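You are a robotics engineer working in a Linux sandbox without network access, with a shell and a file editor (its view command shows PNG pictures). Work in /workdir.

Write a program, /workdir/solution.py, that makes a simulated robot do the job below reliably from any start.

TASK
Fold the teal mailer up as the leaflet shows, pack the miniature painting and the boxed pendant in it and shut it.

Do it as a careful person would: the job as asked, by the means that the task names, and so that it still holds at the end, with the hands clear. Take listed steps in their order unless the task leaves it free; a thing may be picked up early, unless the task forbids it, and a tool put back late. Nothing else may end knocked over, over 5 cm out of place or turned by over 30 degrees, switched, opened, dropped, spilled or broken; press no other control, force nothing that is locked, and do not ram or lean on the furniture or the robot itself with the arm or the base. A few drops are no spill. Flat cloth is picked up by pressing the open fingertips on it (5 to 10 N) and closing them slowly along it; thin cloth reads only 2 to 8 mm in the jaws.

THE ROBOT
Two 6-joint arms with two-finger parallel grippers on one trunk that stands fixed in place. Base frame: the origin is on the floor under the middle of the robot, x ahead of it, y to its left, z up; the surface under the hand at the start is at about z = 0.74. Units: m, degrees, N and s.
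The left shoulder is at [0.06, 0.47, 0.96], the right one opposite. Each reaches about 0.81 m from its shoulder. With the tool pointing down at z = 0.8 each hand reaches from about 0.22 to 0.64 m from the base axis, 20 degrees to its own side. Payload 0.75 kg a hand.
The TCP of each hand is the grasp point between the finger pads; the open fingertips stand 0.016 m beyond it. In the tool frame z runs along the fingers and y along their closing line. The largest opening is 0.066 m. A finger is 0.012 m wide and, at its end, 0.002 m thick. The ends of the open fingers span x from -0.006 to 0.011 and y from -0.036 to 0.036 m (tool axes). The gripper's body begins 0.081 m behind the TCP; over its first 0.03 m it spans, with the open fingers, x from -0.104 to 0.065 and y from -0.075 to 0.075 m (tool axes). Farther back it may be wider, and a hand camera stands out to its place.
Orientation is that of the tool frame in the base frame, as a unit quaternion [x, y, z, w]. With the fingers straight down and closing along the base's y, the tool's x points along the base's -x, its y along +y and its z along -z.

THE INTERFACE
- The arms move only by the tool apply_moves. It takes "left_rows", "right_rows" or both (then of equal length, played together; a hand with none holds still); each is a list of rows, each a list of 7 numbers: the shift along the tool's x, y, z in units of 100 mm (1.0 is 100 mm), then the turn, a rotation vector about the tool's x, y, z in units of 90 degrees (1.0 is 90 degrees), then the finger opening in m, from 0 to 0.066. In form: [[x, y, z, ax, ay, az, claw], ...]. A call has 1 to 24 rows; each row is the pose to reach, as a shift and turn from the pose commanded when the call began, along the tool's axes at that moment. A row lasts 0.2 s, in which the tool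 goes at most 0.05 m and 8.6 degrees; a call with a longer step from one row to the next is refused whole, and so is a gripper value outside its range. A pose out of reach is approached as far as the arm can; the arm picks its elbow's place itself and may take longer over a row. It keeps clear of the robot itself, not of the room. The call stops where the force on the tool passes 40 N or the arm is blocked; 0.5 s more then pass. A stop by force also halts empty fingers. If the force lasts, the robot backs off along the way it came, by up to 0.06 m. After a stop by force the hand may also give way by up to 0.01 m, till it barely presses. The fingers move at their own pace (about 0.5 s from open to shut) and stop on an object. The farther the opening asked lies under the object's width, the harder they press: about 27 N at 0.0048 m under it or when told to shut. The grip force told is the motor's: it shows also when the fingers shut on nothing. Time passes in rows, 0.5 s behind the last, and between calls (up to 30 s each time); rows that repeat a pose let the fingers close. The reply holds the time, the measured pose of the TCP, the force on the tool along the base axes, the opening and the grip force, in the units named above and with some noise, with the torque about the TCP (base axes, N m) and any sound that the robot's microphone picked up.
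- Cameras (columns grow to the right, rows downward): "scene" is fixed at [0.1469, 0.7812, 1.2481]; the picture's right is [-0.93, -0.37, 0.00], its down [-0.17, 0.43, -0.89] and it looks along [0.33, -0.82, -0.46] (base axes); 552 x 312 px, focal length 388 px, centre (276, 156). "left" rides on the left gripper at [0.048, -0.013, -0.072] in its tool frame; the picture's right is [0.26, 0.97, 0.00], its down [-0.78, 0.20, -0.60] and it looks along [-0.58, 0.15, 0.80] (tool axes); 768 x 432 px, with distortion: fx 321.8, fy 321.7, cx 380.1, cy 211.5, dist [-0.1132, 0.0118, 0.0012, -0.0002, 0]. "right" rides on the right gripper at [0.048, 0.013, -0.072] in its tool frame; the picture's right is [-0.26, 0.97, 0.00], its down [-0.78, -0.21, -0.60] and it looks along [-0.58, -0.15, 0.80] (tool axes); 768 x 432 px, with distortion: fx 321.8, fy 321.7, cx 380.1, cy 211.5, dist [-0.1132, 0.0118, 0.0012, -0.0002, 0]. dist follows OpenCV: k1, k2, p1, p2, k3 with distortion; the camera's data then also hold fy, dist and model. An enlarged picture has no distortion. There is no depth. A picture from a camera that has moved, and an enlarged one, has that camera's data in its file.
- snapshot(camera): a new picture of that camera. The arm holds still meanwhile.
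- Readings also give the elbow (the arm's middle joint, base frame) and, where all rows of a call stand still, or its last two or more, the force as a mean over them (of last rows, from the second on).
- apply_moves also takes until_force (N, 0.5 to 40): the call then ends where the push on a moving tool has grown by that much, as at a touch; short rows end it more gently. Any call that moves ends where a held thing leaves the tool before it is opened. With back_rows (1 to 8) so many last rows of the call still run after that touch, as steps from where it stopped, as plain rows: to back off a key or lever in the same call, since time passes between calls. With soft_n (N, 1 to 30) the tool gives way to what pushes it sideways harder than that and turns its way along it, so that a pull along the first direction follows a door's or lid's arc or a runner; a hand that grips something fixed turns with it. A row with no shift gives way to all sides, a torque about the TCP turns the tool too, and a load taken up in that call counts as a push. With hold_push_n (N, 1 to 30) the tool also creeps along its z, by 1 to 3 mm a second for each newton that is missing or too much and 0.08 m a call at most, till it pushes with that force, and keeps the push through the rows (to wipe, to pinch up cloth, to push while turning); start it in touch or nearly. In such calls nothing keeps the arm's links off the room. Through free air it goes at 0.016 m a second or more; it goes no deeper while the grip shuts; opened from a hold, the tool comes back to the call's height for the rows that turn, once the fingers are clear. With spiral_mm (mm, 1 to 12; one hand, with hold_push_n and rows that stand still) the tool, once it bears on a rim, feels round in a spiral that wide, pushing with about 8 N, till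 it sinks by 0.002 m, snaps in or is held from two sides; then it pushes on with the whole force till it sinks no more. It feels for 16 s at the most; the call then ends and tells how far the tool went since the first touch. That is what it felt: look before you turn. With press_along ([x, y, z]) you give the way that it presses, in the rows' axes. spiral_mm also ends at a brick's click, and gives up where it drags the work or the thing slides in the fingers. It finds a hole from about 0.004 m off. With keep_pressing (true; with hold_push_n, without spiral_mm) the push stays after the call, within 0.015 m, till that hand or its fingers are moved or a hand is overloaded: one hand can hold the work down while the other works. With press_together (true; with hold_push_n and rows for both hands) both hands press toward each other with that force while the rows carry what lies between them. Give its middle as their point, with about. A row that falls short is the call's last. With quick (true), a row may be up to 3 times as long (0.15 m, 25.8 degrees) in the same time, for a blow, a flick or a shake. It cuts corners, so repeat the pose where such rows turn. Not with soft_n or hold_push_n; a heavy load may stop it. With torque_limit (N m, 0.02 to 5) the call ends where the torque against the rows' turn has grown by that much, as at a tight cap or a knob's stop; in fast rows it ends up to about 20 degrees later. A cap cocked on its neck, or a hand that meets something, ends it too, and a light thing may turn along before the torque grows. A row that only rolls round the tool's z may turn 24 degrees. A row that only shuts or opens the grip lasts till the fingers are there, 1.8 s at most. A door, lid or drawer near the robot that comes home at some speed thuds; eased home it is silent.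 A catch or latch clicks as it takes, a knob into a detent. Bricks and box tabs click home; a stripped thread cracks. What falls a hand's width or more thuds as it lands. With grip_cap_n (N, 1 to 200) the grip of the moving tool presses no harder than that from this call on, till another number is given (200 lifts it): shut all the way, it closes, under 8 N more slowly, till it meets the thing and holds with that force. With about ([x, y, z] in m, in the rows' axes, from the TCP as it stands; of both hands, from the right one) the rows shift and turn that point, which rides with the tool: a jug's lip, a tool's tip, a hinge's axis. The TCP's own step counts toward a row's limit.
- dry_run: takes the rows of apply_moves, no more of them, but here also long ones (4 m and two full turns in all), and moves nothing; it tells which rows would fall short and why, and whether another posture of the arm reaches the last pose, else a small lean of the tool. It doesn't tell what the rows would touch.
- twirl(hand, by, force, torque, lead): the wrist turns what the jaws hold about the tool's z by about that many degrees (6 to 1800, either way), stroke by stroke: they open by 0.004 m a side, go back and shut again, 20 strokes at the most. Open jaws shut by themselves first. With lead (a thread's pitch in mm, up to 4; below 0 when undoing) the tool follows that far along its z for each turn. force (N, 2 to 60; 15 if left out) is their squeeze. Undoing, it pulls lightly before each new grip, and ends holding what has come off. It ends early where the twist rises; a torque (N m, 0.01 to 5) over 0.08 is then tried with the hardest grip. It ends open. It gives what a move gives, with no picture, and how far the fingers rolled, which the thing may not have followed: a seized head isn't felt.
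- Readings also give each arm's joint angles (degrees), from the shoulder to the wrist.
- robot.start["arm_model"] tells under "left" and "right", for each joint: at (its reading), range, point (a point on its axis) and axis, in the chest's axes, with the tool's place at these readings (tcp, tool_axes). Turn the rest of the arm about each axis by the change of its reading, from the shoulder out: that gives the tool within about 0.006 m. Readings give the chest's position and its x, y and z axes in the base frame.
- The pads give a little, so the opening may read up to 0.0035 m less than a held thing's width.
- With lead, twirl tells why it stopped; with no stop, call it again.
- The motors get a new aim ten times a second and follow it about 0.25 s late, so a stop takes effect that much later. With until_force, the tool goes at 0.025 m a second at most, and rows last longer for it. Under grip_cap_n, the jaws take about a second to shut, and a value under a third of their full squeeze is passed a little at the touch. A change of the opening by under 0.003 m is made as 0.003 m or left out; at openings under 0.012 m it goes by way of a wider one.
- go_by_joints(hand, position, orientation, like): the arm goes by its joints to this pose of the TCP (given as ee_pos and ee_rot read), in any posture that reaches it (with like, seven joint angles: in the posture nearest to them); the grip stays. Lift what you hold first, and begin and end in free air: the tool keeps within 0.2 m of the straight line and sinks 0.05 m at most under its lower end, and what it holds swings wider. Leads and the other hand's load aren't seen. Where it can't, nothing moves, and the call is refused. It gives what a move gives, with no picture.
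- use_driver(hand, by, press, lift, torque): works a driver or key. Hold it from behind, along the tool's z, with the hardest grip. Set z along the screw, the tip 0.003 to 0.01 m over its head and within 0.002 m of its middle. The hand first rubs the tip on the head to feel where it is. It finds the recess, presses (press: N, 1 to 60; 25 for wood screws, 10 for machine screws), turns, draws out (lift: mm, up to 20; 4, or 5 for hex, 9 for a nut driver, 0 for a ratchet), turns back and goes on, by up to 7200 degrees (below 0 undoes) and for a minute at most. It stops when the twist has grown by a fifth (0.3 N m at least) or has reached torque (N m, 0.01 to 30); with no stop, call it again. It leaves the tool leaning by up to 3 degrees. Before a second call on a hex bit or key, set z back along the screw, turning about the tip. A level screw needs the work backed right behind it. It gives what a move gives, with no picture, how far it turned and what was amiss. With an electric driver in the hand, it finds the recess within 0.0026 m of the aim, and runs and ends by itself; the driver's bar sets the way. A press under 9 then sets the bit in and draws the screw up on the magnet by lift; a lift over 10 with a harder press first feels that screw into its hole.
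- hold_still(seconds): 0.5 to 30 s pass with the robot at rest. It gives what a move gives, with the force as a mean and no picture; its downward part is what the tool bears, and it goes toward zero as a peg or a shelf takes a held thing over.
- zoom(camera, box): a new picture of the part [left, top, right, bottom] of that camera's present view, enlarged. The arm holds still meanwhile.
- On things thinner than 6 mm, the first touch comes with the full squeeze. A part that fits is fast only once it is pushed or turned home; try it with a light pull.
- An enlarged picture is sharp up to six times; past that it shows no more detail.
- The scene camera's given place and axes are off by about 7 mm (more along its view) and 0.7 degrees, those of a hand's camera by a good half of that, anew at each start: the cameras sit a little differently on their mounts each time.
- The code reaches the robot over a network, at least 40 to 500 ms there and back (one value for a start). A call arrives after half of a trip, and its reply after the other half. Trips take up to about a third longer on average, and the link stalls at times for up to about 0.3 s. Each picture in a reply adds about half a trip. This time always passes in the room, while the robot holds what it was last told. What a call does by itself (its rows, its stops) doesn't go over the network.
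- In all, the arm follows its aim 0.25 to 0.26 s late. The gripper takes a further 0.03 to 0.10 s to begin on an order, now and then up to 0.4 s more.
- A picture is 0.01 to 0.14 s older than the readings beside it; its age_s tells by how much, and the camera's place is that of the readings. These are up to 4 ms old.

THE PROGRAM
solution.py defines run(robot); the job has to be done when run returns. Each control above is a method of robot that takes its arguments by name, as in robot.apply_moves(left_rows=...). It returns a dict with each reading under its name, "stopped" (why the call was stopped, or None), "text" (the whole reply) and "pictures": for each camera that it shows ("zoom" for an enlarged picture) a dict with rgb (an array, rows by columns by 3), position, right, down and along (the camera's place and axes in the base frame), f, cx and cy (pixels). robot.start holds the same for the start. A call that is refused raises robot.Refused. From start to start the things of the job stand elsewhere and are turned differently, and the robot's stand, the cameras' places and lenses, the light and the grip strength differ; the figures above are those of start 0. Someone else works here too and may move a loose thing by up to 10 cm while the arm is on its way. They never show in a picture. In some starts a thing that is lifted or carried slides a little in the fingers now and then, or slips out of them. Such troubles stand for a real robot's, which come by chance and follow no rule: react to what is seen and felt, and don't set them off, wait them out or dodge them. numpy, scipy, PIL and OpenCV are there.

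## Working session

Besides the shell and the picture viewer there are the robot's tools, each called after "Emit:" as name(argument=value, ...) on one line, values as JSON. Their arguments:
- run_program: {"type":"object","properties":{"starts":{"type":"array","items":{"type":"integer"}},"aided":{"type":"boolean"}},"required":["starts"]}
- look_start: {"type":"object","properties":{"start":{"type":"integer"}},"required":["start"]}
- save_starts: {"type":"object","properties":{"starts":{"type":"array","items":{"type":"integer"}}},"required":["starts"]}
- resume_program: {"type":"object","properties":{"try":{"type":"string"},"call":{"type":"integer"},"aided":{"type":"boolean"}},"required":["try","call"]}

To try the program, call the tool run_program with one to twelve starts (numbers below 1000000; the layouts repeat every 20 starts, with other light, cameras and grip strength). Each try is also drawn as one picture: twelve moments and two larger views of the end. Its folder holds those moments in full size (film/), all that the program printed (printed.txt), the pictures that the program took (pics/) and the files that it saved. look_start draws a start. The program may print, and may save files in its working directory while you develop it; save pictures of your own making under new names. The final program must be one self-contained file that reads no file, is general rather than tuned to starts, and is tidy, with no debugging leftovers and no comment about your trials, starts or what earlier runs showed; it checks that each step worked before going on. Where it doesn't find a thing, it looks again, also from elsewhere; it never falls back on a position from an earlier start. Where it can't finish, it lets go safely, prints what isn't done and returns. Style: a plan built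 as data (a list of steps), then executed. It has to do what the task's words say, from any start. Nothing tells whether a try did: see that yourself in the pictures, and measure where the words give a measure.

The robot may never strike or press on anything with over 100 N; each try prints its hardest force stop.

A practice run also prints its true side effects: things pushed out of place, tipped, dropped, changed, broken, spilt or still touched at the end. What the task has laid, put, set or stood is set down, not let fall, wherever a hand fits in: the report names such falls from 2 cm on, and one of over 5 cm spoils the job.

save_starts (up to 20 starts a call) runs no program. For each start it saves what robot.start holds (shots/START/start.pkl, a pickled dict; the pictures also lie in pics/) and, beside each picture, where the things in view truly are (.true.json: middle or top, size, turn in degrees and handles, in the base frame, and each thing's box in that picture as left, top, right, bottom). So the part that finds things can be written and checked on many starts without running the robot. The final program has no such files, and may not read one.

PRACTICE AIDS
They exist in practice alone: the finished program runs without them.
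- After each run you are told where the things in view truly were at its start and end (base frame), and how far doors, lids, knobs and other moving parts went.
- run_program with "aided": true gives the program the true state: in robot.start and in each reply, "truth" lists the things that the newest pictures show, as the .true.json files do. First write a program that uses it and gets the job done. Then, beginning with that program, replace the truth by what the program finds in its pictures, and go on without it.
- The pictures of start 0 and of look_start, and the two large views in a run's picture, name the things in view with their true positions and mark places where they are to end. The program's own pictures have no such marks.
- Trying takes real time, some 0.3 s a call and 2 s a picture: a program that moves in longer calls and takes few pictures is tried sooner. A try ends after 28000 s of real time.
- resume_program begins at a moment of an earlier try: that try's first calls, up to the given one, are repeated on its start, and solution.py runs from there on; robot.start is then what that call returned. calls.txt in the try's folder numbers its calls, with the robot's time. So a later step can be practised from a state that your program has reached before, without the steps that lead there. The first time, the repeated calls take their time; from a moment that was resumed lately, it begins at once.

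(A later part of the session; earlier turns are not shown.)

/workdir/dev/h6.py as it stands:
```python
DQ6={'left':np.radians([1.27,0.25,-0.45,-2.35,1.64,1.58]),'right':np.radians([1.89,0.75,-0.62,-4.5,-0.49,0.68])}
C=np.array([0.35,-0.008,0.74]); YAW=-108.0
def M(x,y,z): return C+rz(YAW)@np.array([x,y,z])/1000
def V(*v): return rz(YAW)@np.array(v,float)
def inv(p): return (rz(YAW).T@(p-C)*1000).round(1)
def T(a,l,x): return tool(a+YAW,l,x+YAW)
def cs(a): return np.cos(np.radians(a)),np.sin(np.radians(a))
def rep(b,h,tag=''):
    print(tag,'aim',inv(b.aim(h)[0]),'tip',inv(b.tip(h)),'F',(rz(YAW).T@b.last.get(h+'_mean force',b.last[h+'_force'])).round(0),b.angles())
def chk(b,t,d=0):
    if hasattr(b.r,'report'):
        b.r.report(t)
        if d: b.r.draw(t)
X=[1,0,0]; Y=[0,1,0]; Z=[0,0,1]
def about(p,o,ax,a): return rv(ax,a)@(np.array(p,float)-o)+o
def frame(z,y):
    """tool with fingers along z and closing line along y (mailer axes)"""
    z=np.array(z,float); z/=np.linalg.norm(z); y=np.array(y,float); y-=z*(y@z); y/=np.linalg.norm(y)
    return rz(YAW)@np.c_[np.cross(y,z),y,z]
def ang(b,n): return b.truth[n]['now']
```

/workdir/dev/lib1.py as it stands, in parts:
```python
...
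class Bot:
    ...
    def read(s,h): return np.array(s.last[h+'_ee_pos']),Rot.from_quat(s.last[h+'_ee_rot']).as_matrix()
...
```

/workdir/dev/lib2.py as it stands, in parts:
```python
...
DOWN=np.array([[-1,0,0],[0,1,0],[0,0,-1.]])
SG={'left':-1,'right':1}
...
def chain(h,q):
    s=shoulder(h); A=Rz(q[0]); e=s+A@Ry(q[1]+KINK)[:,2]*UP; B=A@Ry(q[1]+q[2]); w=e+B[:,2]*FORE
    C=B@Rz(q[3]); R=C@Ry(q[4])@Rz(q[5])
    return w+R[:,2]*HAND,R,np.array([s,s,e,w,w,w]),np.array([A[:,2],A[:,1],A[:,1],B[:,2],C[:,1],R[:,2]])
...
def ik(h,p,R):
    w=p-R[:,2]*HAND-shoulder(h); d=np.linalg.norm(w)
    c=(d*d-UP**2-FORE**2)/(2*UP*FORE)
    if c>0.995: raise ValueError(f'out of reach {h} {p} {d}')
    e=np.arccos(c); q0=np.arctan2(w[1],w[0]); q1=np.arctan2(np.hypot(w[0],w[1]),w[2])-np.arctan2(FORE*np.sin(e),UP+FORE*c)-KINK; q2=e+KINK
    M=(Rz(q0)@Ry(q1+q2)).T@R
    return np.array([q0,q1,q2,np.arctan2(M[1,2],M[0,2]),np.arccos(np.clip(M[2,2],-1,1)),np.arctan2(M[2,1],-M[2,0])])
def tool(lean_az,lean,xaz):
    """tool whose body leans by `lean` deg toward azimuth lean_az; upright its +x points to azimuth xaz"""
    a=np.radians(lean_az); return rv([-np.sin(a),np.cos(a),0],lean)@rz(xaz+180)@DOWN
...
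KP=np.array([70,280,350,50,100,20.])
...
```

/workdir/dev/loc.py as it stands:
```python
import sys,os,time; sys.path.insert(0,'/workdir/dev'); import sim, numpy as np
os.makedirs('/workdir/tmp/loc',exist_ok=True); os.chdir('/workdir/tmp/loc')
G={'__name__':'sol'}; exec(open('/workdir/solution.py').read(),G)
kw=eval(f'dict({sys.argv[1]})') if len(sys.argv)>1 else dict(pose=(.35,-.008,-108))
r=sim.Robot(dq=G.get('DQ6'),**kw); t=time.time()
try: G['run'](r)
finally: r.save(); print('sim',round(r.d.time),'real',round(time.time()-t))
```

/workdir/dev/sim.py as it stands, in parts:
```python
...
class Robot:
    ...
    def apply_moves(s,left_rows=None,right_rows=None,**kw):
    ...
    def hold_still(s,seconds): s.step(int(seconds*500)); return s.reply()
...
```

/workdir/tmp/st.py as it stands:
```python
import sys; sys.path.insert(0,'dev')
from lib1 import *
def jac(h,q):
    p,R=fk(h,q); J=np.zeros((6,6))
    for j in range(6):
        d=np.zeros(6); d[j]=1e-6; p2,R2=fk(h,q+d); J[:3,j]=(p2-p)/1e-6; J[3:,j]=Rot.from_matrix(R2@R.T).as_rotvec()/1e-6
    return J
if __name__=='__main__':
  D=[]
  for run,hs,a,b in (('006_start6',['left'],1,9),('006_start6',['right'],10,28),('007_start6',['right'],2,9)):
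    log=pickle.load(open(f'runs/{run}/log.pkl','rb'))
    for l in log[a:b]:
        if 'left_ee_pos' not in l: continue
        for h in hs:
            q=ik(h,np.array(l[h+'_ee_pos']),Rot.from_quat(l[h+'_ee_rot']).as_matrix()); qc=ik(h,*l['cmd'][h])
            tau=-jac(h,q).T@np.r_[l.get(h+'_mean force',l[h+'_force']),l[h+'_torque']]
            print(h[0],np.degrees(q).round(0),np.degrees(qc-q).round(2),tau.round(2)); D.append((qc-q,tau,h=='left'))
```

Emit:
run_program(starts=[6], aided=true)

```text
start 6: the program crashed; ended at 6 s after 2 calls; force stops 0; side effects: none; picture: runs/017_start6/film.png
truly, at the start (base frame, m): teal mailer middle [0.35, -0.008, 0.741], turned -108.0 degrees; miniature painting middle [0.365, 0.304, 0.748], turned -84.0 degrees; teal mailer inside top [0.354, -0.009, 0.743], turned -108.0 degrees; boxed pendant middle [0.338, -0.267, 0.749], turned -91.0 degrees; teal mailer right wall top middle [0.303, -0.152, 0.741], turned to -0.0 degrees (shut 90.0, open 0.0); teal mailer right outer wall middle [0.314, -0.12, 0.741], turned to -0.0 degrees (shut 90.0, open 0.0); teal mailer right inner wall middle [0.293, -0.182, 0.741], turned to -0.0 degrees (shut 90.0, open 0.0); teal mailer right back ear middle [0.392, -0.135, 0.741], turned to 0.0 degrees (shut 90.0, open 0.0); teal mailer right front ear middle [0.241, -0.085, 0.741], turned to -0.0 degrees (shut 90.0, open 0.0); teal mailer right lid wing middle [0.472, -0.152, 0.741], turned to 0.0 degrees (shut 90.0, open 0.0); teal mailer back wall middle [0.428, -0.034, 0.741], turned to -0.0 degrees (shut 90.0, open 0.0); teal mailer left front ear middle [0.308, 0.119, 0.741], turned to -0.0 degrees (shut 90.0, open 0.0); teal mailer front wall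 middle [0.274, 0.017, 0.741], turned to 0.0 degrees (shut 90.0, open 0.0); teal mailer left wall top middle [0.398, 0.135, 0.741], turned to -0.0 degrees (shut 90.0, open 0.0); teal mailer left inner wall middle [0.408, 0.165, 0.741], turned to -0.0 degrees (shut 90.0, open 0.0); teal mailer left outer wall middle [0.387, 0.104, 0.741], turned to -0.0 degrees (shut 90.0, open 0.0)
truly, at the end (base frame, m): teal mailer middle [0.35, -0.008, 0.741], turned -108.0 degrees; miniature painting middle [0.365, 0.304, 0.748], turned -84.0 degrees; teal mailer inside top [0.354, -0.009, 0.743], turned -108.0 degrees; boxed pendant middle [0.338, -0.267, 0.749], turned -91.0 degrees; teal mailer front wall middle [0.274, 0.017, 0.741], turned to 0.0 degrees (shut 90.0, open 0.0); teal mailer right front ear middle [0.241, -0.085, 0.741], turned to -0.0 degrees (shut 90.0, open 0.0); teal mailer back wall middle [0.428, -0.034, 0.741], turned to -0.0 degrees (shut 90.0, open 0.0); teal mailer right outer wall middle [0.314, -0.12, 0.741], turned to -0.0 degrees (shut 90.0, open 0.0); teal mailer right back ear middle [0.392, -0.135, 0.741], turned to 0.0 degrees (shut 90.0, open 0.0); teal mailer left front ear middle [0.308, 0.119, 0.741], turned to -0.0 degrees (shut 90.0, open 0.0); teal mailer left outer wall middle [0.387, 0.104, 0.741], turned to -0.0 degrees (shut 90.0, open 0.0); teal mailer right lid wing middle [0.472, -0.152, 0.741], turned to 0.0 degrees (shut 90.0, open 0.0); teal mailer right wall top middle [0.303, -0.152, 0.741], turned to -0.0 degrees (shut 90.0, open 0.0); teal mailer left back ear middle [0.46, 0.069, 0.741], turned to 0.0 degrees (shut 90.0, open 0.0); teal mailer left wall top middle [0.398, 0.135, 0.741], turned to -0.0 degrees (shut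 90.0, open 0.0); teal mailer right inner wall middle [0.293, -0.182, 0.741], turned to -0.0 degrees (shut 90.0, open 0.0)
truly, parts that move: teal mailer right wall top turns from 90 (shut) to 0 (open) degrees: -0 at the start, -0 to -0 on the way, -0 at the end; teal mailer right outer wall turns from 90 (shut) to 0 (open) degrees: -0 at the start, -0 to -0 on the way, -0 at the end; teal mailer right inner wall turns from 90 (shut) to 0 (open) degrees: -0 at the start, -0 to -0 on the way, -0 at the end; teal mailer right back ear turns from 90 (shut) to 0 (open) degrees: 0 at the start, 0 to 0 on the way, 0 at the end; teal mailer right front ear turns from 90 (shut) to 0 (open) degrees: -0 at the start, -0 to -0 on the way, -0 at the end; teal mailer right lid wing turns from 90 (shut) to 0 (open) degrees: 0 at the start, 0 to 0 on the way, 0 at the end; teal mailer back wall turns from 90 (shut) to 0 (open) degrees: -0 at the start, -0 to -0 on the way, -0 at the end; teal mailer left front ear turns from 90 (shut) to 0 (open) degrees: -0 at the start, -0 to -0 on the way, -0 at the end
Traceback (most recent call last):
  File "solution.py", line 128, in run
    b.free('left',M(20,-20,100),T(225,35,315),g=0.0); chk(b,'to')
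                                                      ~~~^^^^^^^^
  File "solution.py", line 116, in chk
    b.r.report(t)
    ~~~~~~~~~~^^^
TypeError: Robot.__getattr__.<locals>.call() takes 0 positional arguments but 1 was given
```

```bash
cd /workdir; sed -i "s/if hasattr(b.r,'report'):/if __name__=='sol':/" dev/h6.py; sed -i "s/T(225,35,315)/T(270,35,0)/; s/M(20,-20,/M(15,-10,/g" dev/e14.py; cat dev/lib2.py dev/h6.py dev/e14.py > solution.py; python3 dev/loc.py | grep touch | cut -c1-170
```

```text
    to touch [] near [] {'l q5': 171.19}
    hold touch ['l:base'] near ['left d405|stand 3'] {'l q5': 179.01}
    edge touch ['l:base', 'r:table', 'r:right back ear'] near [] 
    10 touch ['l:base', 'r:right back ear'] near [] 
    20 touch ['l:base', 'r:right back ear'] near [] 
    30 touch ['l:base', 'r:right back ear'] near [] 
    40 touch ['l:base', 'r:right back ear'] near [] 
    50 touch ['l:base', 'r:right back ear'] near ['left cam|right rail 15'] 
    60 touch ['l:base', 'r:right back ear'] near ['left cam|right finger1 0', 'left cam|right rail 6', 'left rail|right d405 14'] 
    off touch ['l:base'] near ['left cam|right rail 6', 'left rail|right d405 14', 'left cam|right finger1 17'] 
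```

Emit:
run_program(starts=[6], aided=true)

```text
start 6: the program ran to its end; ended at 31 s after 24 calls; force stops 0; side effects: none; picture: runs/018_start6/film.png
truly, at the start (base frame, m): teal mailer middle [0.35, -0.008, 0.741], turned -108.0 degrees; miniature painting middle [0.365, 0.304, 0.748], turned -84.0 degrees; teal mailer inside top [0.354, -0.009, 0.743], turned -108.0 degrees; boxed pendant middle [0.338, -0.267, 0.749], turned -91.0 degrees; teal mailer right wall top middle [0.303, -0.152, 0.741], turned to -0.0 degrees (shut 90.0, open 0.0); teal mailer right outer wall middle [0.314, -0.12, 0.741], turned to -0.0 degrees (shut 90.0, open 0.0); teal mailer right inner wall middle [0.293, -0.182, 0.741], turned to -0.0 degrees (shut 90.0, open 0.0); teal mailer right back ear middle [0.392, -0.135, 0.741], turned to 0.0 degrees (shut 90.0, open 0.0); teal mailer right front ear middle [0.241, -0.085, 0.741], turned to -0.0 degrees (shut 90.0, open 0.0); teal mailer right lid wing middle [0.472, -0.152, 0.741], turned to 0.0 degrees (shut 90.0, open 0.0); teal mailer back wall middle [0.428, -0.034, 0.741], turned to -0.0 degrees (shut 90.0, open 0.0); teal mailer left front ear middle [0.308, 0.119, 0.741], turned to -0.0 degrees (shut 90.0, open 0.0); teal mailer front wall middle [0.274, 0.017, 0.741], turned to 0.0 degrees (shut 90.0, open 0.0); teal mailer left wall top middle [0.398, 0.135, 0.741], turned to -0.0 degrees (shut 90.0, open 0.0); teal mailer left inner wall middle [0.408, 0.165, 0.741], turned to -0.0 degrees (shut 90.0, open 0.0); teal mailer left outer wall middle [0.387, 0.104, 0.741], turned to -0.0 degrees (shut 90.0, open 0.0)
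truly, at the end (base frame, m): teal mailer middle [0.332, 0.019, 0.742], turned -115.0 degrees; miniature painting middle [0.365, 0.304, 0.748], turned -84.0 degrees; teal mailer inside top [0.336, 0.017, 0.743], turned -115.0 degrees; boxed pendant middle [0.338, -0.267, 0.749], turned -91.0 degrees; teal mailer back wall middle [0.406, -0.016, 0.742], turned to -0.0 degrees (shut 90.0, open 0.0); teal mailer front wall middle [0.259, 0.053, 0.742], turned to 0.0 degrees (shut 90.0, open 0.0); teal mailer right outer wall middle [0.282, -0.088, 0.742], turned to -0.0 degrees (shut 90.0, open 0.0); teal mailer right back ear middle [0.359, -0.112, 0.742], turned to 0.0 degrees (shut 90.0, open 0.0); teal mailer right front ear middle [0.215, -0.045, 0.742], turned to -0.0 degrees (shut 90.0, open 0.0); teal mailer right wall top middle [0.268, -0.118, 0.742], turned to 0.0 degrees (shut 90.0, open 0.0); teal mailer left outer wall middle [0.382, 0.126, 0.742], turned to -0.0 degrees (shut 90.0, open 0.0); teal mailer right lid wing middle [0.436, -0.138, 0.742], turned to 0.1 degrees (shut 90.0, open 0.0); teal mailer right inner wall middle [0.255, -0.147, 0.742], turned to 0.0 degrees (shut 90.0, open 0.0); teal mailer left back ear middle [0.45, 0.082, 0.742], turned to 0.0 degrees (shut 90.0, open 0.0); teal mailer left front ear middle [0.305, 0.15, 0.742], turned to 0.0 degrees (shut 90.0, open 0.0); teal mailer lid middle [0.478, -0.049, 0.742], turned to 0.0 degrees (shut 90.0, open 0.0)
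truly, parts that move: teal mailer right wall top turns from 90 (shut) to 0 (open) degrees: -0 at the start, -0 to -0 on the way, 0 at the end; teal mailer right outer wall turns from 90 (shut) to 0 (open) degrees: -0 at the start, -0 to -0 on the way, -0 at the end; teal mailer right inner wall turns from 90 (shut) to 0 (open) degrees: -0 at the start, -0 to -0 on the way, 0 at the end; teal mailer right back ear turns from 90 (shut) to 0 (open) degrees: 0 at the start, 0 to 0 on the way, 0 at the end; teal mailer right front ear turns from 90 (shut) to 0 (open) degrees: -0 at the start, -0 to -0 on the way, -0 at the end; teal mailer right lid wing turns from 90 (shut) to 0 (open) degrees: 0 at the start, 0 to 0.1 on the way, 0.1 at the end; teal mailer back wall turns from 90 (shut) to 0 (open) degrees: -0 at the start, -0 to -0 on the way, -0 at the end; teal mailer left front ear turns from 90 (shut) to 0 (open) degrees: -0 at the start, -0 to -0 on the way, 0 at the end
NOTE ['left hand out of reach, approached as far as the arm can: row 2 (row 2: joint 6 at its end (1 is at the shoulder); short by 0.011 m and 1.0 degrees)']
NOTE ['left hand out of reach, approached as far as the arm can: row 4 (row 4: joint 6 at its end (1 is at the shoulder); short by 0.006 m and 1.0 degrees)']
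 aim [ 13.5 -11.6  35.4] tip [  7.1 -18.5  13.2] F [-2. -2.  3.] [0.35, -0.008, 0.741] y-108.0 t0 
 aim [101.  111.3   6. ] tip [101.7 108.5   6.3] F [-1.  1.  2.] [0.35, -0.008, 0.741] y-108.0 t0 
 aim [101.  111.3   0. ] tip [103.4 107.8  -1.3] F [ 9. -6. 12.] [0.35, -0.008, 0.741] y-108.0 t0 
 aim [101.  107.8   0. ] tip [89.3 75.7 -0.8] F [-5.  5.  0.] [0.335, 0.016, 0.742] y-114.0 t0 
10 aim [101.  107.2   9.8] tip [92.5 70.4  3.6] F [-10.   5.  -5.] [0.332, 0.019, 0.742] y-115.0 t0 
20 aim [101.  104.9  19.3] tip [93.6 68.9  9.5] F [-9.  4. -5.] [0.332, 0.019, 0.742] y-115.0 t0 
30 aim [101.  101.   28.3] tip [95.9 67.7 16.8] F [-10.   4.  -4.] [0.332, 0.019, 0.742] y-115.0 t0 
40 aim [101.   95.6  36.5] tip [98.1 66.9 23.9] F [-10.   4.  -4.] [0.332, 0.019, 0.742] y-115.0 t0 
50 aim [101.   88.9  43.6] tip [102.   67.9  30.3] F [-10.   5.  -4.] [0.332, 0.019, 0.742] y-115.0 t0 
60 aim [101.   81.   49.4] tip [105.6  68.2  35.6] F [-10.   5.  -2.] [0.332, 0.019, 0.742] y-115.0 t0 
 aim [101.   83.   52.9] tip [102.7  85.2  51.5] F [-0.  1. -6.] [0.332, 0.019, 0.742] y-115.0 t0 
 aim [121.   73.  112.9] tip [121.3  75.2 110.2] F [-8.  3. -3.] [0.332, 0.019, 0.742] y-115.0 t0 
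 aim [121.   73.  112.9] tip [122.9  74.2 110.1] F [-9.  3. -3.] [0.332, 0.019, 0.742] y-115.0 t0
```

```bash
cd /workdir; cat tmp/lag.py; cat > tmp/lag2.py <<'E'
import sys; exec(open('dev/lib2.py').read())
for run in sys.argv[1:]:
    log=pickle.load(open(f'runs/{run}/log.pkl','rb'))
    for i,l in enumerate(log[:9]):
        if not l['tag'].startswith('go'): continue
        h=l['tag'].split()[1]; S=l['state']; s=SG[h]
        q=ik(h,np.array(l[h+'_ee_pos']),Rot.from_quat(l[h+'_ee_rot']).as_matrix()); qg=ik(h,*S['goal'][h])-S['dq'][h]
        print(run[:3],i,h[0],'q',np.degrees(q).round(0),'err',np.degrees(q-qg).round(2),'cmd-q',np.degrees(S['cmd'][h]-q).round(2),'dir',S['dir'][h].round(0),'F',S['F'][h].round(0))
E
python3 tmp/lag2.py 015_start6 018_start6 013_start6; python3 -c "
import pickle
l=pickle.load(open('runs/018_start6/log.pkl','rb')); print(l[0]['text'])"
```

```text
import sys; sys.path.insert(0,'dev'); sys.path.insert(0,'tmp')
from st import *
from scipy.optimize import least_squares
log=pickle.load(open('runs/008_start6/log.pkl','rb'))
st=pickle.load(open('shots/6/start.pkl','rb'))
def grav(q):
    a=np.sin(q[1]+KINK); b=np.sin(q[1]+q[2]); return a*0.7+b*0.3
for h in SG:
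    q0=ik(h,np.array(st[h+'_ee_pos']),Rot.from_quat(st[h+'_ee_rot']).as_matrix())
    print(h,st[h+'_ee_rot'],st[h+'_ee_pos'])
    prev=ik(h,np.array(st[h+'_ee_pos']),Rot.from_quat(st[h+'_ee_rot']).as_matrix()); rows=[]
    pq=prev
    for i,l in enumerate(log[:25]):
        q=ik(h,np.array(l[h+'_ee_pos']),Rot.from_quat(l[h+'_ee_rot']).as_matrix()); qc=ik(h,*l['cmd'][h])
        rows.append(np.r_[np.degrees(qc-prev),np.degrees(qc-q),grav(q),np.sin(q[1]+q[2])]); prev=q
    rows=np.array(rows)
    for j in (1,2):
        o=np.argsort(rows[:,j]); print(j,[(round(a,1),round(b,2),round(g,2)) for a,b,g in rows[o][:,[j,6+j,12]].tolist()])
015 0 r q [ 38.  15. 101.   7.  63.  57.] err [-0.48  0.23 -0.11  0.25  0.08 -0.21] cmd-q [ 0.28  0.11  0.58  0.   -0.38  0.51] dir [-1.  1.  1.  1. -1.  1.] F [0. 0. 0.]
015 1 l q [-45.  46.  64. -26.  55. -15.] err [-0.   -0.61  0.85  0.35  0.23 -0.39] cmd-q [ 0.2   0.46 -0.78 -0.6  -0.53  0.69] dir [ 1.  1. -1. -1. -1.  1.] F [0. 0. 0.]
015 2 l q [-45.  54.  64. -31.  47.  -8.] err [ 0.08 -0.05  0.12  0.05  0.51  0.24] cmd-q [ 0.12 -0.2   0.64 -0.3  -0.81  0.06] dir [ 1.  1.  0. -1. -1.  1.] F [0. 0. 0.]
015 3 l q [-45.  56.  63. -31.  46.  -8.] err [ 0.08  0.43 -1.09  0.25  0.75 -0.47] cmd-q [ 0.12 -0.68  1.24 -0.5  -1.05  0.77] dir [ 1.  1. -1. -1. -1.  1.] F [0. 0. 0.]
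015 4 l q [-45.  56.  63. -32.  45.  -7.] err [ 0.08  0.55 -0.94 -0.2  -0.01  0.07] cmd-q [0.12 1.06 1.89 1.15 0.   0.28] dir [ 1.  1. -1. -1. -1.  1.] F [  0.   0. -15.]
015 5 r q [44. 35. 92.  6. 51. 62.] err [ 0.6  -0.1  -0.3   0.16  0.38  0.47] cmd-q [-0.4   0.29  0.08  0.08 -0.68 -0.17] dir [ 1.  1. -1.  1. -1.  1.] F [0. 0. 0.]
015 6 r q [43. 38. 93.  6. 47. 61.] err [ 0.32 -0.34  0.47  0.11 -0.17  0.09] cmd-q [-0.12  0.51  0.08  0.14 -0.13 -0.05] dir [ 1.  1.  1.  1. -1.  0.] F [0. 0. 0.]
015 7 r q [43. 39. 92.  6. 47. 61.] err [ 0.29  0.13  0.09  0.01  0.25 -0.01] cmd-q [-0.09  0.39 -0.15  0.22 -0.6   0.08] dir [ 1.  1. -1.  1. -1.  0.] F [ 0.  0. -4.]
015 8 r q [43. 40. 90.  6. 48. 62.] err [ 0.06  0.23 -0.17  0.03  0.14  0.16] cmd-q [ 0.64  0.08 -0.09  0.44 -0.24  0.16] dir [ 1.  1. -1.  1.  1.  1.] F [ 1.  3. -3.]
018 0 r q [ 39.  26.  83.   5.  72. -32.] err [-0.16  0.2  -0.18  0.38  0.27 -0.21] cmd-q [-0.04  0.04 -0.1  -0.13 -0.57 -0.09] dir [-1.  1. -1.  1. -1. -1.] F [0. 0. 0.]
018 1 l q [ -72.   34.   87.   44.   42. -171.] err [-0.04  0.01  0.34  0.12  0.09 -0.27] cmd-q [-0.16  0.16 -0.54  0.13  0.16 -0.03] dir [-1.  1. -1.  1.  1. -1.] F [0. 0. 0.]
018 2 l q [ -72.   40.   88.   47.   38. -176.] err [ 0.  0. -0. -0.  0.  0.] cmd-q [0. 0. 0. 0. 0. 0.] dir [-1.  1. -1.  1. -1.  1.] F [0. 0. 0.]
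018 3 l q [ -71.   42.   87.   47.   37. -176.] err [ 0. -0.  0. -0.  0.  0.] cmd-q [0. 0. 0. 0. 0. 0.] dir [ 1.  1. -1.  1. -1.  1.] F [0. 0. 0.]
018 4 l q [ -71.   44.   87.   45.   37. -175.] err [ 0.24  2.03  0.04 -2.09 -0.15  1.4 ] cmd-q [-0.14  0.16  0.72  0.84 -0.03 -1.02] dir [ 1.  1. -1.  1. -1.  1.] F [  0.   0. -18.]
018 5 r q [ 43.  39.  84.   9.  59. -30.] err [ 0.46 -0.04 -0.17 -0.42  0.09  0.68] cmd-q [-0.26  0.17  0.    0.67 -0.39 -0.48] dir [ 1.  1. -1.  1. -1.  1.] F [0. 0. 0.]
018 6 r q [ 42.  41.  85.  10.  56. -32.] err [ 0.14 -0.28  0.48  0.29 -0.01 -0.57] cmd-q [ 0.06  0.4   0.21 -0.04 -0.29  0.27] dir [ 1.  1.  1.  1. -1. -1.] F [0. 0. 0.]
018 8 r q [ 42.  42.  85.  10.  56. -31.] err [ 0.08 -0.08  0.45  0.39  0.24  0.  ] cmd-q [ 0.12  0.59  0.41 -0.14 -0.53 -0.3 ] dir [ 1.  1.  1.  1. -1. -1.] F [ 0.  0. -4.]
013 0 r q [ 38.  -4. 126.  10.  51.  53.] err [-0.42  0.46 -0.22  0.34 -0.21 -0.67] cmd-q [ 0.22 -0.98  0.62 -0.09 -0.09  0.37] dir [-1. -1.  1.  1. -1. -1.] F [0. 0. 0.]
013 1 l q [-46.  37.  81. -32.  57. -11.] err [-0.05 -0.13  0.51  0.22  0.01  0.19] cmd-q [ 0.25  0.26 -0.68 -0.47 -0.31  0.11] dir [ 1.  1. -1. -1. -1.  1.] F [0. 0. 0.]
013 2 l q [-46.  46.  82. -36.  49.  -4.] err [-0.05 -0.35  0.08  0.14  0.04 -0.52] cmd-q [ 0.25  0.38  0.6  -0.39 -0.34  0.82] dir [ 1.  1.  0. -1. -1.  1.] F [0. 0. 0.]
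013 3 l q [-45.  48.  81. -37.  48.  -2.] err [ 0.11  0.12 -0.23 -0.11  0.55 -0.06] cmd-q [ 0.09 -0.12  0.26 -0.14 -0.85  0.36] dir [ 1.  1. -1. -1. -1.  1.] F [0. 0. 0.]
013 4 l q [-45.  48.  81. -37.  48.  -2.] err [ 0.11  0.21 -0.24 -0.24  0.34  0.46] cmd-q [ 0.09  1.41  0.92  1.28 -0.75 -0.11] dir [ 1.  1. -1. -1. -1.  1.] F [  0.   0. -15.]
013 5 r q [ 43.  20. 120.  11.  34.  57.] err [ 0.54 -0.27 -0.2   0.01  0.47  0.69] cmd-q [-0.34  0.62 -0.2   0.24 -0.77 -0.39] dir [ 1.  1. -1.  1. -1.  1.] F [0. 0. 0.]
013 6 r q [ 43.  24. 120.  12.  29.  55.] err [ 0.21 -0.23  0.41  0.19 -0.23 -0.16] cmd-q [-0.01  0.57 -0.06  0.06 -0.07 -0.14] dir [ 1.  1.  1.  1. -1. -1.] F [0. 0. 0.]
013 7 r q [ 43.  25. 120.  12.  29.  55.] err [ 0.13  0.02  0.2  -0.03  0.39 -0.06] cmd-q [ 0.07  0.53 -0.35  0.26 -0.7  -0.26] dir [ 1.  1. -1.  1. -1. -1.] F [ 0.  0. -3.]
013 8 r q [ 43.  26. 119.  12.  29.  56.] err [ 0.16  0.05 -0.16 -0.22  0.19  0.38] cmd-q [ 0.44  0.31 -0.36  0.33 -0.24 -0.05] dir [ 1.  1. -1. -0.  1.  1.] F [ 1.  3. -2.]
clock: 3.0
left_ee_pos: [0.3119, 0.1659, 1.0626]
left_ee_rot: [0.001, 1.0, 0.005, -0.005]
left_force: [0.4, -1.3, 0.9]
left_torque: [0.07, -0.04, 0.02]
left_finger_gap: 0.0661
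left_grasp_force: 0.1
left_joint angles: [50.3, 7.5, 0.0, 80.1, 0.1, 93.3, 50.1]
left_elbow: [0.123, 0.3941, 1.25]
right_ee_pos: [0.4126, -0.1662, 0.909]
right_ee_rot: [-0.568, 0.822, 0.04, -0.008]
right_force: [-6.3, -6.0, 0.9]
right_torque: [-0.19, 0.13, 0.02]
right_finger_gap: 0.0661
right_grasp_force: 0.1
right_joint angles: [38.8, 25.6, 0.0, 83.2, 4.9, 71.8, -32.1]
right_elbow: [0.203, -0.355, 1.205]
right joints allow a turn about the tool's z of: [200.0, -140.0]
chest position: [-0.0001, -0.0, 0.9601]
chest axes: [[1.0, 0.0, 0.0], [0.0, 1.0, 0.0], [0.0, 0.0, 1.0]]
```

```bash
cd /workdir; cat > dev/e15.py <<'E'
def run(robot):
    rng=np.random.default_rng(1); log=[]; cmd={}; st=robot.start
    for h in SG: cmd[h]=(np.array(st[h+'_ee_pos']),DOWN.copy())
    def go(T,hold=0):
        n=max(max(int(np.ceil(max(np.linalg.norm(T[h][0]-cmd[h][0])/v,np.degrees(Rot.from_matrix(cmd[h][1].T@T[h][1]).magnitude())/w))) for h in SG),1); a={}
        for h in SG:
            c,A=cmd[h]; d=A.T@(T[h][0]-c)*10; r=Rot.from_matrix(A.T@T[h][1]).as_rotvec()/(np.pi/2)
            a[h+'_rows']=[[*map(float,d*k/n),*map(float,r*k/n),0.06] for k in range(1,n+1)]
        r=robot.apply_moves(**a); cmd.update(T)
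        if 'out of reach' in r['text'] or r['stopped']: print(len(log),r['text'][:300]); return False
        log.append(dict(cmd=dict(cmd),n=n,r={k:x for k,x in r.items() if k not in('pictures','truth')})); return True
    for i in range(12):
        T={}
        for h in SG:
            while 1:
                p=np.array([rng.uniform(.28,.55),-SG[h]*rng.uniform(.13,.3),rng.uniform(.80,.95)]); R=tool(-SG[h]*rng.uniform(30,190),rng.uniform(0,35),180+SG[h]*rng.uniform(-30,110))
                try: q=ik(h,p,R)
                except ValueError: continue
                if q[4]>.45 and abs(q[5])<2.4 and q[2]>.7 and np.degrees(Rot.from_matrix(cmd[h][1].T@R).magnitude())<130: break
            T[h]=(p,R)
        v,w=.03,6
        if not go(T): break
        for k in range(5):
            v,w=(.004,1) if k%2 else (.03,6); sc=[.002,.005,.01,.02,.003][k]
            if not go({h:(cmd[h][0]+rng.normal(0,sc,3)*[1,1,.6],cmd[h][1]) for h in SG}): break
        if i%3==0:
            r=robot.hold_still(seconds=3); log.append(dict(cmd=dict(cmd),n=0,r={k:x for k,x in r.items() if k not in('pictures','truth')}))
        pickle.dump(log,open('log.pkl','wb'))
E
cat dev/lib2.py dev/e15.py > solution.py; python3 dev/loc.py
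```

```text
sim 109 real 9
```

Emit:
run_program(starts=[6], aided=true)

```text
start 6: the program ran to its end; ended at 126 s after 75 calls; force stops 0; side effects: none; picture: runs/019_start6/film.png
truly, at the start (base frame, m): teal mailer middle [0.35, -0.008, 0.741], turned -108.0 degrees; miniature painting middle [0.365, 0.304, 0.748], turned -84.0 degrees; teal mailer inside top [0.354, -0.009, 0.743], turned -108.0 degrees; boxed pendant middle [0.338, -0.267, 0.749], turned -91.0 degrees; teal mailer right wall top middle [0.303, -0.152, 0.741], turned to -0.0 degrees (shut 90.0, open 0.0); teal mailer right outer wall middle [0.314, -0.12, 0.741], turned to -0.0 degrees (shut 90.0, open 0.0); teal mailer right inner wall middle [0.293, -0.182, 0.741], turned to -0.0 degrees (shut 90.0, open 0.0); teal mailer right back ear middle [0.392, -0.135, 0.741], turned to 0.0 degrees (shut 90.0, open 0.0); teal mailer right front ear middle [0.241, -0.085, 0.741], turned to -0.0 degrees (shut 90.0, open 0.0); teal mailer right lid wing middle [0.472, -0.152, 0.741], turned to 0.0 degrees (shut 90.0, open 0.0); teal mailer back wall middle [0.428, -0.034, 0.741], turned to -0.0 degrees (shut 90.0, open 0.0); teal mailer left front ear middle [0.308, 0.119, 0.741], turned to -0.0 degrees (shut 90.0, open 0.0); teal mailer front wall middle [0.274, 0.017, 0.741], turned to 0.0 degrees (shut 90.0, open 0.0); teal mailer left wall top middle [0.398, 0.135, 0.741], turned to -0.0 degrees (shut 90.0, open 0.0); teal mailer left inner wall middle [0.408, 0.165, 0.741], turned to -0.0 degrees (shut 90.0, open 0.0); teal mailer left outer wall middle [0.387, 0.104, 0.741], turned to -0.0 degrees (shut 90.0, open 0.0)
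truly, at the end (base frame, m): teal mailer middle [0.35, -0.008, 0.741], turned -108.0 degrees; miniature painting middle [0.365, 0.304, 0.748], turned -84.0 degrees; teal mailer inside top [0.354, -0.009, 0.743], turned -108.0 degrees; boxed pendant middle [0.338, -0.267, 0.749], turned -91.0 degrees; teal mailer left inner wall middle [0.408, 0.165, 0.741], turned to -0.0 degrees (shut 90.0, open 0.0); teal mailer right back ear middle [0.392, -0.135, 0.741], turned to 0.0 degrees (shut 90.0, open 0.0); teal mailer left wall top middle [0.398, 0.135, 0.741], turned to -0.0 degrees (shut 90.0, open 0.0); teal mailer right inner wall middle [0.293, -0.182, 0.741], turned to -0.0 degrees (shut 90.0, open 0.0); teal mailer right wall top middle [0.303, -0.152, 0.741], turned to -0.0 degrees (shut 90.0, open 0.0); teal mailer right lid wing middle [0.472, -0.152, 0.741], turned to 0.0 degrees (shut 90.0, open 0.0); teal mailer right outer wall middle [0.314, -0.12, 0.741], turned to -0.0 degrees (shut 90.0, open 0.0); teal mailer left outer wall middle [0.387, 0.104, 0.741], turned to -0.0 degrees (shut 90.0, open 0.0); teal mailer left back ear middle [0.46, 0.069, 0.741], turned to 0.0 degrees (shut 90.0, open 0.0); teal mailer left front ear middle [0.308, 0.119, 0.741], turned to -0.0 degrees (shut 90.0, open 0.0); teal mailer back wall middle [0.428, -0.034, 0.741], turned to -0.0 degrees (shut 90.0, open 0.0); teal mailer right front ear middle [0.241, -0.085, 0.741], turned to -0.0 degrees (shut 90.0, open 0.0)
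truly, parts that move: teal mailer right wall top turns from 90 (shut) to 0 (open) degrees: -0 at the start, -0 to -0 on the way, -0 at the end; teal mailer right outer wall turns from 90 (shut) to 0 (open) degrees: -0 at the start, -0 to -0 on the way, -0 at the end; teal mailer right inner wall turns from 90 (shut) to 0 (open) degrees: -0 at the start, -0 to -0 on the way, -0 at the end; teal mailer right back ear turns from 90 (shut) to 0 (open) degrees: 0 at the start, 0 to 0 on the way, 0 at the end; teal mailer right front ear turns from 90 (shut) to 0 (open) degrees: -0 at the start, -0 to -0 on the way, -0 at the end; teal mailer right lid wing turns from 90 (shut) to 0 (open) degrees: 0 at the start, 0 to 0 on the way, 0 at the end; teal mailer back wall turns from 90 (shut) to 0 (open) degrees: -0 at the start, -0 to -0 on the way, -0 at the end; teal mailer left front ear turns from 90 (shut) to 0 (open) degrees: -0 at the start, -0 to -0 on the way, -0 at the end
4 clock: 8.3
left_ee_pos: [0.4166, 0.2528, 0.8177]
left_ee_rot: [0.253, 0.963, 0.028, 0.086]
left_force: [-7.3, 5.4, 0.5]
left_torque: [-0.19, -0.24, -0.09]
left_finger_gap: 0.0598
left_grasp_force: 0.0
left_joint angles: [34.3, 21.9, 0.0, 110.5, -9.7, 39.8, 11.8]
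left_elbow: [0.1981, 0.3758, 1.2161]
```

```bash
cd /workdir; cat > tmp/lag3.py <<'E'
exec(open('dev/lib2.py').read())
log=pickle.load(open('runs/019_start6/log.pkl','rb'))
print(len(log))
for h in ('right',):
    pq=None
    for i,l in enumerate(log[:40]):
        r=l['r']; q=ik(h,np.array(r[h+'_ee_pos']),Rot.from_quat(r[h+'_ee_rot']).as_matrix()); qc=ik(h,*l['cmd'][h])
        p,R,o,a=chain(h,q); J=np.vstack([np.cross(a,p-o).T,a.T]); tau=J.T@np.r_[r[h+'_force'],r[h+'_torque']]
        if pq is not None: print(i,l['n'],'dc',np.degrees(qc-pc).round(1),'e',np.degrees(qc-q).round(2),'tau/kp',np.degrees(-tau/KP).round(2))
        pq=q; pc=qc
E
python3 tmp/lag3.py; grep -n "" runs/019_start6/printed.txt | tail -12; python3 -c "
import pickle
l=pickle.load(open('runs/019_start6/log.pkl','rb')); print(set(x[:90] for e in l for x in e['r']['text'].split('\n') if not x.startswith(('left_','right_','chest','clock')) and 'allow' not in x))"
```

```text
74
1 1 dc [-0.   0.4 -0.6 -0.   0.2  0.1] e [-0.23 -0.34  0.73  0.06 -1.05 -0.63] tau/kp [-0.92 -0.27 -0.53  0.29 -1.44 -0.11]
2 2 dc [ 0.7  0.2 -1.1  0.2  0.5  0.9] e [-0.06 -0.46  0.68  0.1  -0.96 -0.41] tau/kp [-0.62 -0.21 -0.48  0.44 -1.38 -0.1 ]
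3 2 dc [ 0.4 -1.   1.6  0.1 -0.7  0.1] e [-0.04 -1.35  1.61  0.11 -1.37 -0.33] tau/kp [ 0.51  0.2   0.32 -0.06  0.79  0.01]
1:4 clock: 8.3
2:left_ee_pos: [0.4166, 0.2528, 0.8177]
3:left_ee_rot: [0.253, 0.963, 0.028, 0.086]
4:left_force: [-7.3, 5.4, 0.5]
5:left_torque: [-0.19, -0.24, -0.09]
6:left_finger_gap: 0.0598
7:left_grasp_force: 0.0
8:left_joint angles: [34.3, 21.9, 0.0, 110.5, -9.7, 39.8, 11.8]
9:left_elbow: [0.1981, 0.3758, 1.2161]
10:
set()Traceback (most recent call last):
  File "/workdir/tmp/lag3.py", line 7, in <module>
    r=l['r']; q=ik(h,np.array(r[h+'_ee_pos']),Rot.from_quat(r[h+'_ee_rot']).as_matrix()); qc=ik(h,*l['cmd'][h])
                ~~^^^^^^^^^^^^^^^^^^^^^^^^^^^^^^^^^^^^^^^^^^^^^^^^^^^^^^^^^^^^^^^^^^^^^^
  File "<string>", line 21, in ik
ValueError: out of reach right [ 0.5285 -0.1793  0.8919] 0.6051467414893411
```

```bash
cd /workdir; cat > tmp/lag3.py <<'E'
exec(open('dev/lib2.py').read().replace('c>0.995','c>0.99999'))
from scipy.optimize import least_squares
log=pickle.load(open('runs/019_start6/log.pkl','rb'))[4:]
for h in SG:
    Q=[];TAU=[];G=[];C=[]
    for l in log:
        r=l['r']; q=ik(h,np.array(r[h+'_ee_pos']),Rot.from_quat(r[h+'_ee_rot']).as_matrix())
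        p,R,o,a=chain(h,q); J=np.vstack([np.cross(a,p-o).T,a.T]); TAU.append(-J.T@np.r_[r[h+'_force'],r[h+'_torque']]); Q.append(q); C.append(l['cmd'][h])
        g=lambda c:np.cross(a,c-o)[:,2]
        pts=[o[2],o[3],p,p+R[:,0]*.1]; F=np.array([g(c) for c in pts]); F[0,2:]=0; F[1,3:]=0; G.append(F.T)
    Q,TAU,G=map(np.array,(Q,TAU,G))
    def err(x):
        A=Rot.from_rotvec(x[:3]).as_matrix(); return np.array([ik(h,A@(p-[.4,0,.85])+[.4,0,.85]+x[3:],A@R) for p,R in C])-Q
    def res(x,show=0):
        e=np.degrees(err(x)); out=[]
        for j in range(6):
            A=np.c_[TAU[:,j],G[:,j]]; c=np.linalg.solve(A.T@A+1e-5*np.eye(5),A.T@e[:,j]); out.append(e[:,j]-A@c)
            if show: print(h,j,'kp',round(57.3/c[0]),'g',c[1:].round(2),'rms',out[-1].std().round(3),'tau pct',np.percentile(TAU[:,j],[3,25,50,75,97]).round(2))
        return np.concatenate(out)
    x=least_squares(res,np.zeros(6)).x; print(np.degrees(x[:3]),x[3:]*1000); res(x,1)
    e=np.degrees(err(x)); dc=np.diff(e+np.degrees(Q),axis=0,prepend=e[:1]*0); dq=np.degrees(np.diff(Q,axis=0,prepend=Q[:1]))
    pickle.dump((Q,TAU,G,e,dc,dq,[l['n'] for l in log]),open(f'tmp/id_{h}.pkl','wb'))
    if h=='right':
        for i in range(8,30): print(log[i]['n'],'dc',dc[i].round(1),'dq',dq[i].round(1),'tau',TAU[i].round(2))
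E
python3 tmp/lag3.py
```

```text
[ 0.0659  0.2949 -0.0959] [-7.4656  3.3424  3.4507]
left 0 kp 782 g [0. 0. 0. 0.] rms 0.198 tau pct [-0.96 -0.25  0.02  0.14  0.61]
left 1 kp 383 g [-8.37 10.49 -4.65 -1.5 ] rms 0.55 tau pct [-1.6  -0.64 -0.32 -0.01  1.14]
left 2 kp 304 g [ 0.    2.06 -0.22 -0.41] rms 0.198 tau pct [-3.19 -2.32 -0.27  2.14  3.25]
left 3 kp 156 g [0.   0.   0.29 0.28] rms 0.217 tau pct [-0.36 -0.09  0.01  0.12  0.28]
left 4 kp -1235 g [0.   0.   0.77 0.  ] rms 0.245 tau pct [-1.79 -1.17  0.05  1.21  2.19]
left 5 kp -54 g [0.   0.   0.   3.64] rms 0.261 tau pct [-0.08 -0.05 -0.01  0.03  0.09]Traceback (most recent call last):
  File "/workdir/tmp/lag3.py", line 20, in <module>
    x=least_squares(res,np.zeros(6)).x; print(np.degrees(x[:3]),x[3:]*1000); res(x,1)
      ~~~~~~~~~~~~~^^^^^^^^^^^^^^^^^
    return func(*args, **kwargs)
    vector_fun = VectorFunction(
        fun_wrapped,
    ...<6 lines>...
        workers=workers
    )
    self._update_fun()
    ~~~~~~~~~~~~~~~~^^
    self.f = self.fun_wrapped(xp_copy(self.x))
             ~~~~~~~~~~~~~~~~^^^^^^^^^^^^^^^^^
    return np.atleast_1d(self.fun(x))
                         ~~~~~~~~^^^
    return self.f(x, *self.args, **self.kwargs)
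           ~~~~~~^^^^^^^^^^^^^^^^^^^^^^^^^^^^^^
  File "/workdir/tmp/lag3.py", line 15, in res
    e=np.degrees(err(x)); out=[]
                 ~~~^^^
  File "/workdir/tmp/lag3.py", line 13, in err
    A=Rot.from_rotvec(x[:3]).as_matrix(); return np.array([ik(h,A@(p-[.4,0,.85])+[.4,0,.85]+x[3:],A@R) for p,R in C])-Q
                                                           ~~^^^^^^^^^^^^^^^^^^^^^^^^^^^^^^^^^^^^^^^^^
  File "<string>", line 21, in ik
ValueError: out of reach right [ 0.5399 -0.1779  0.8944] 0.6142621201739809
```

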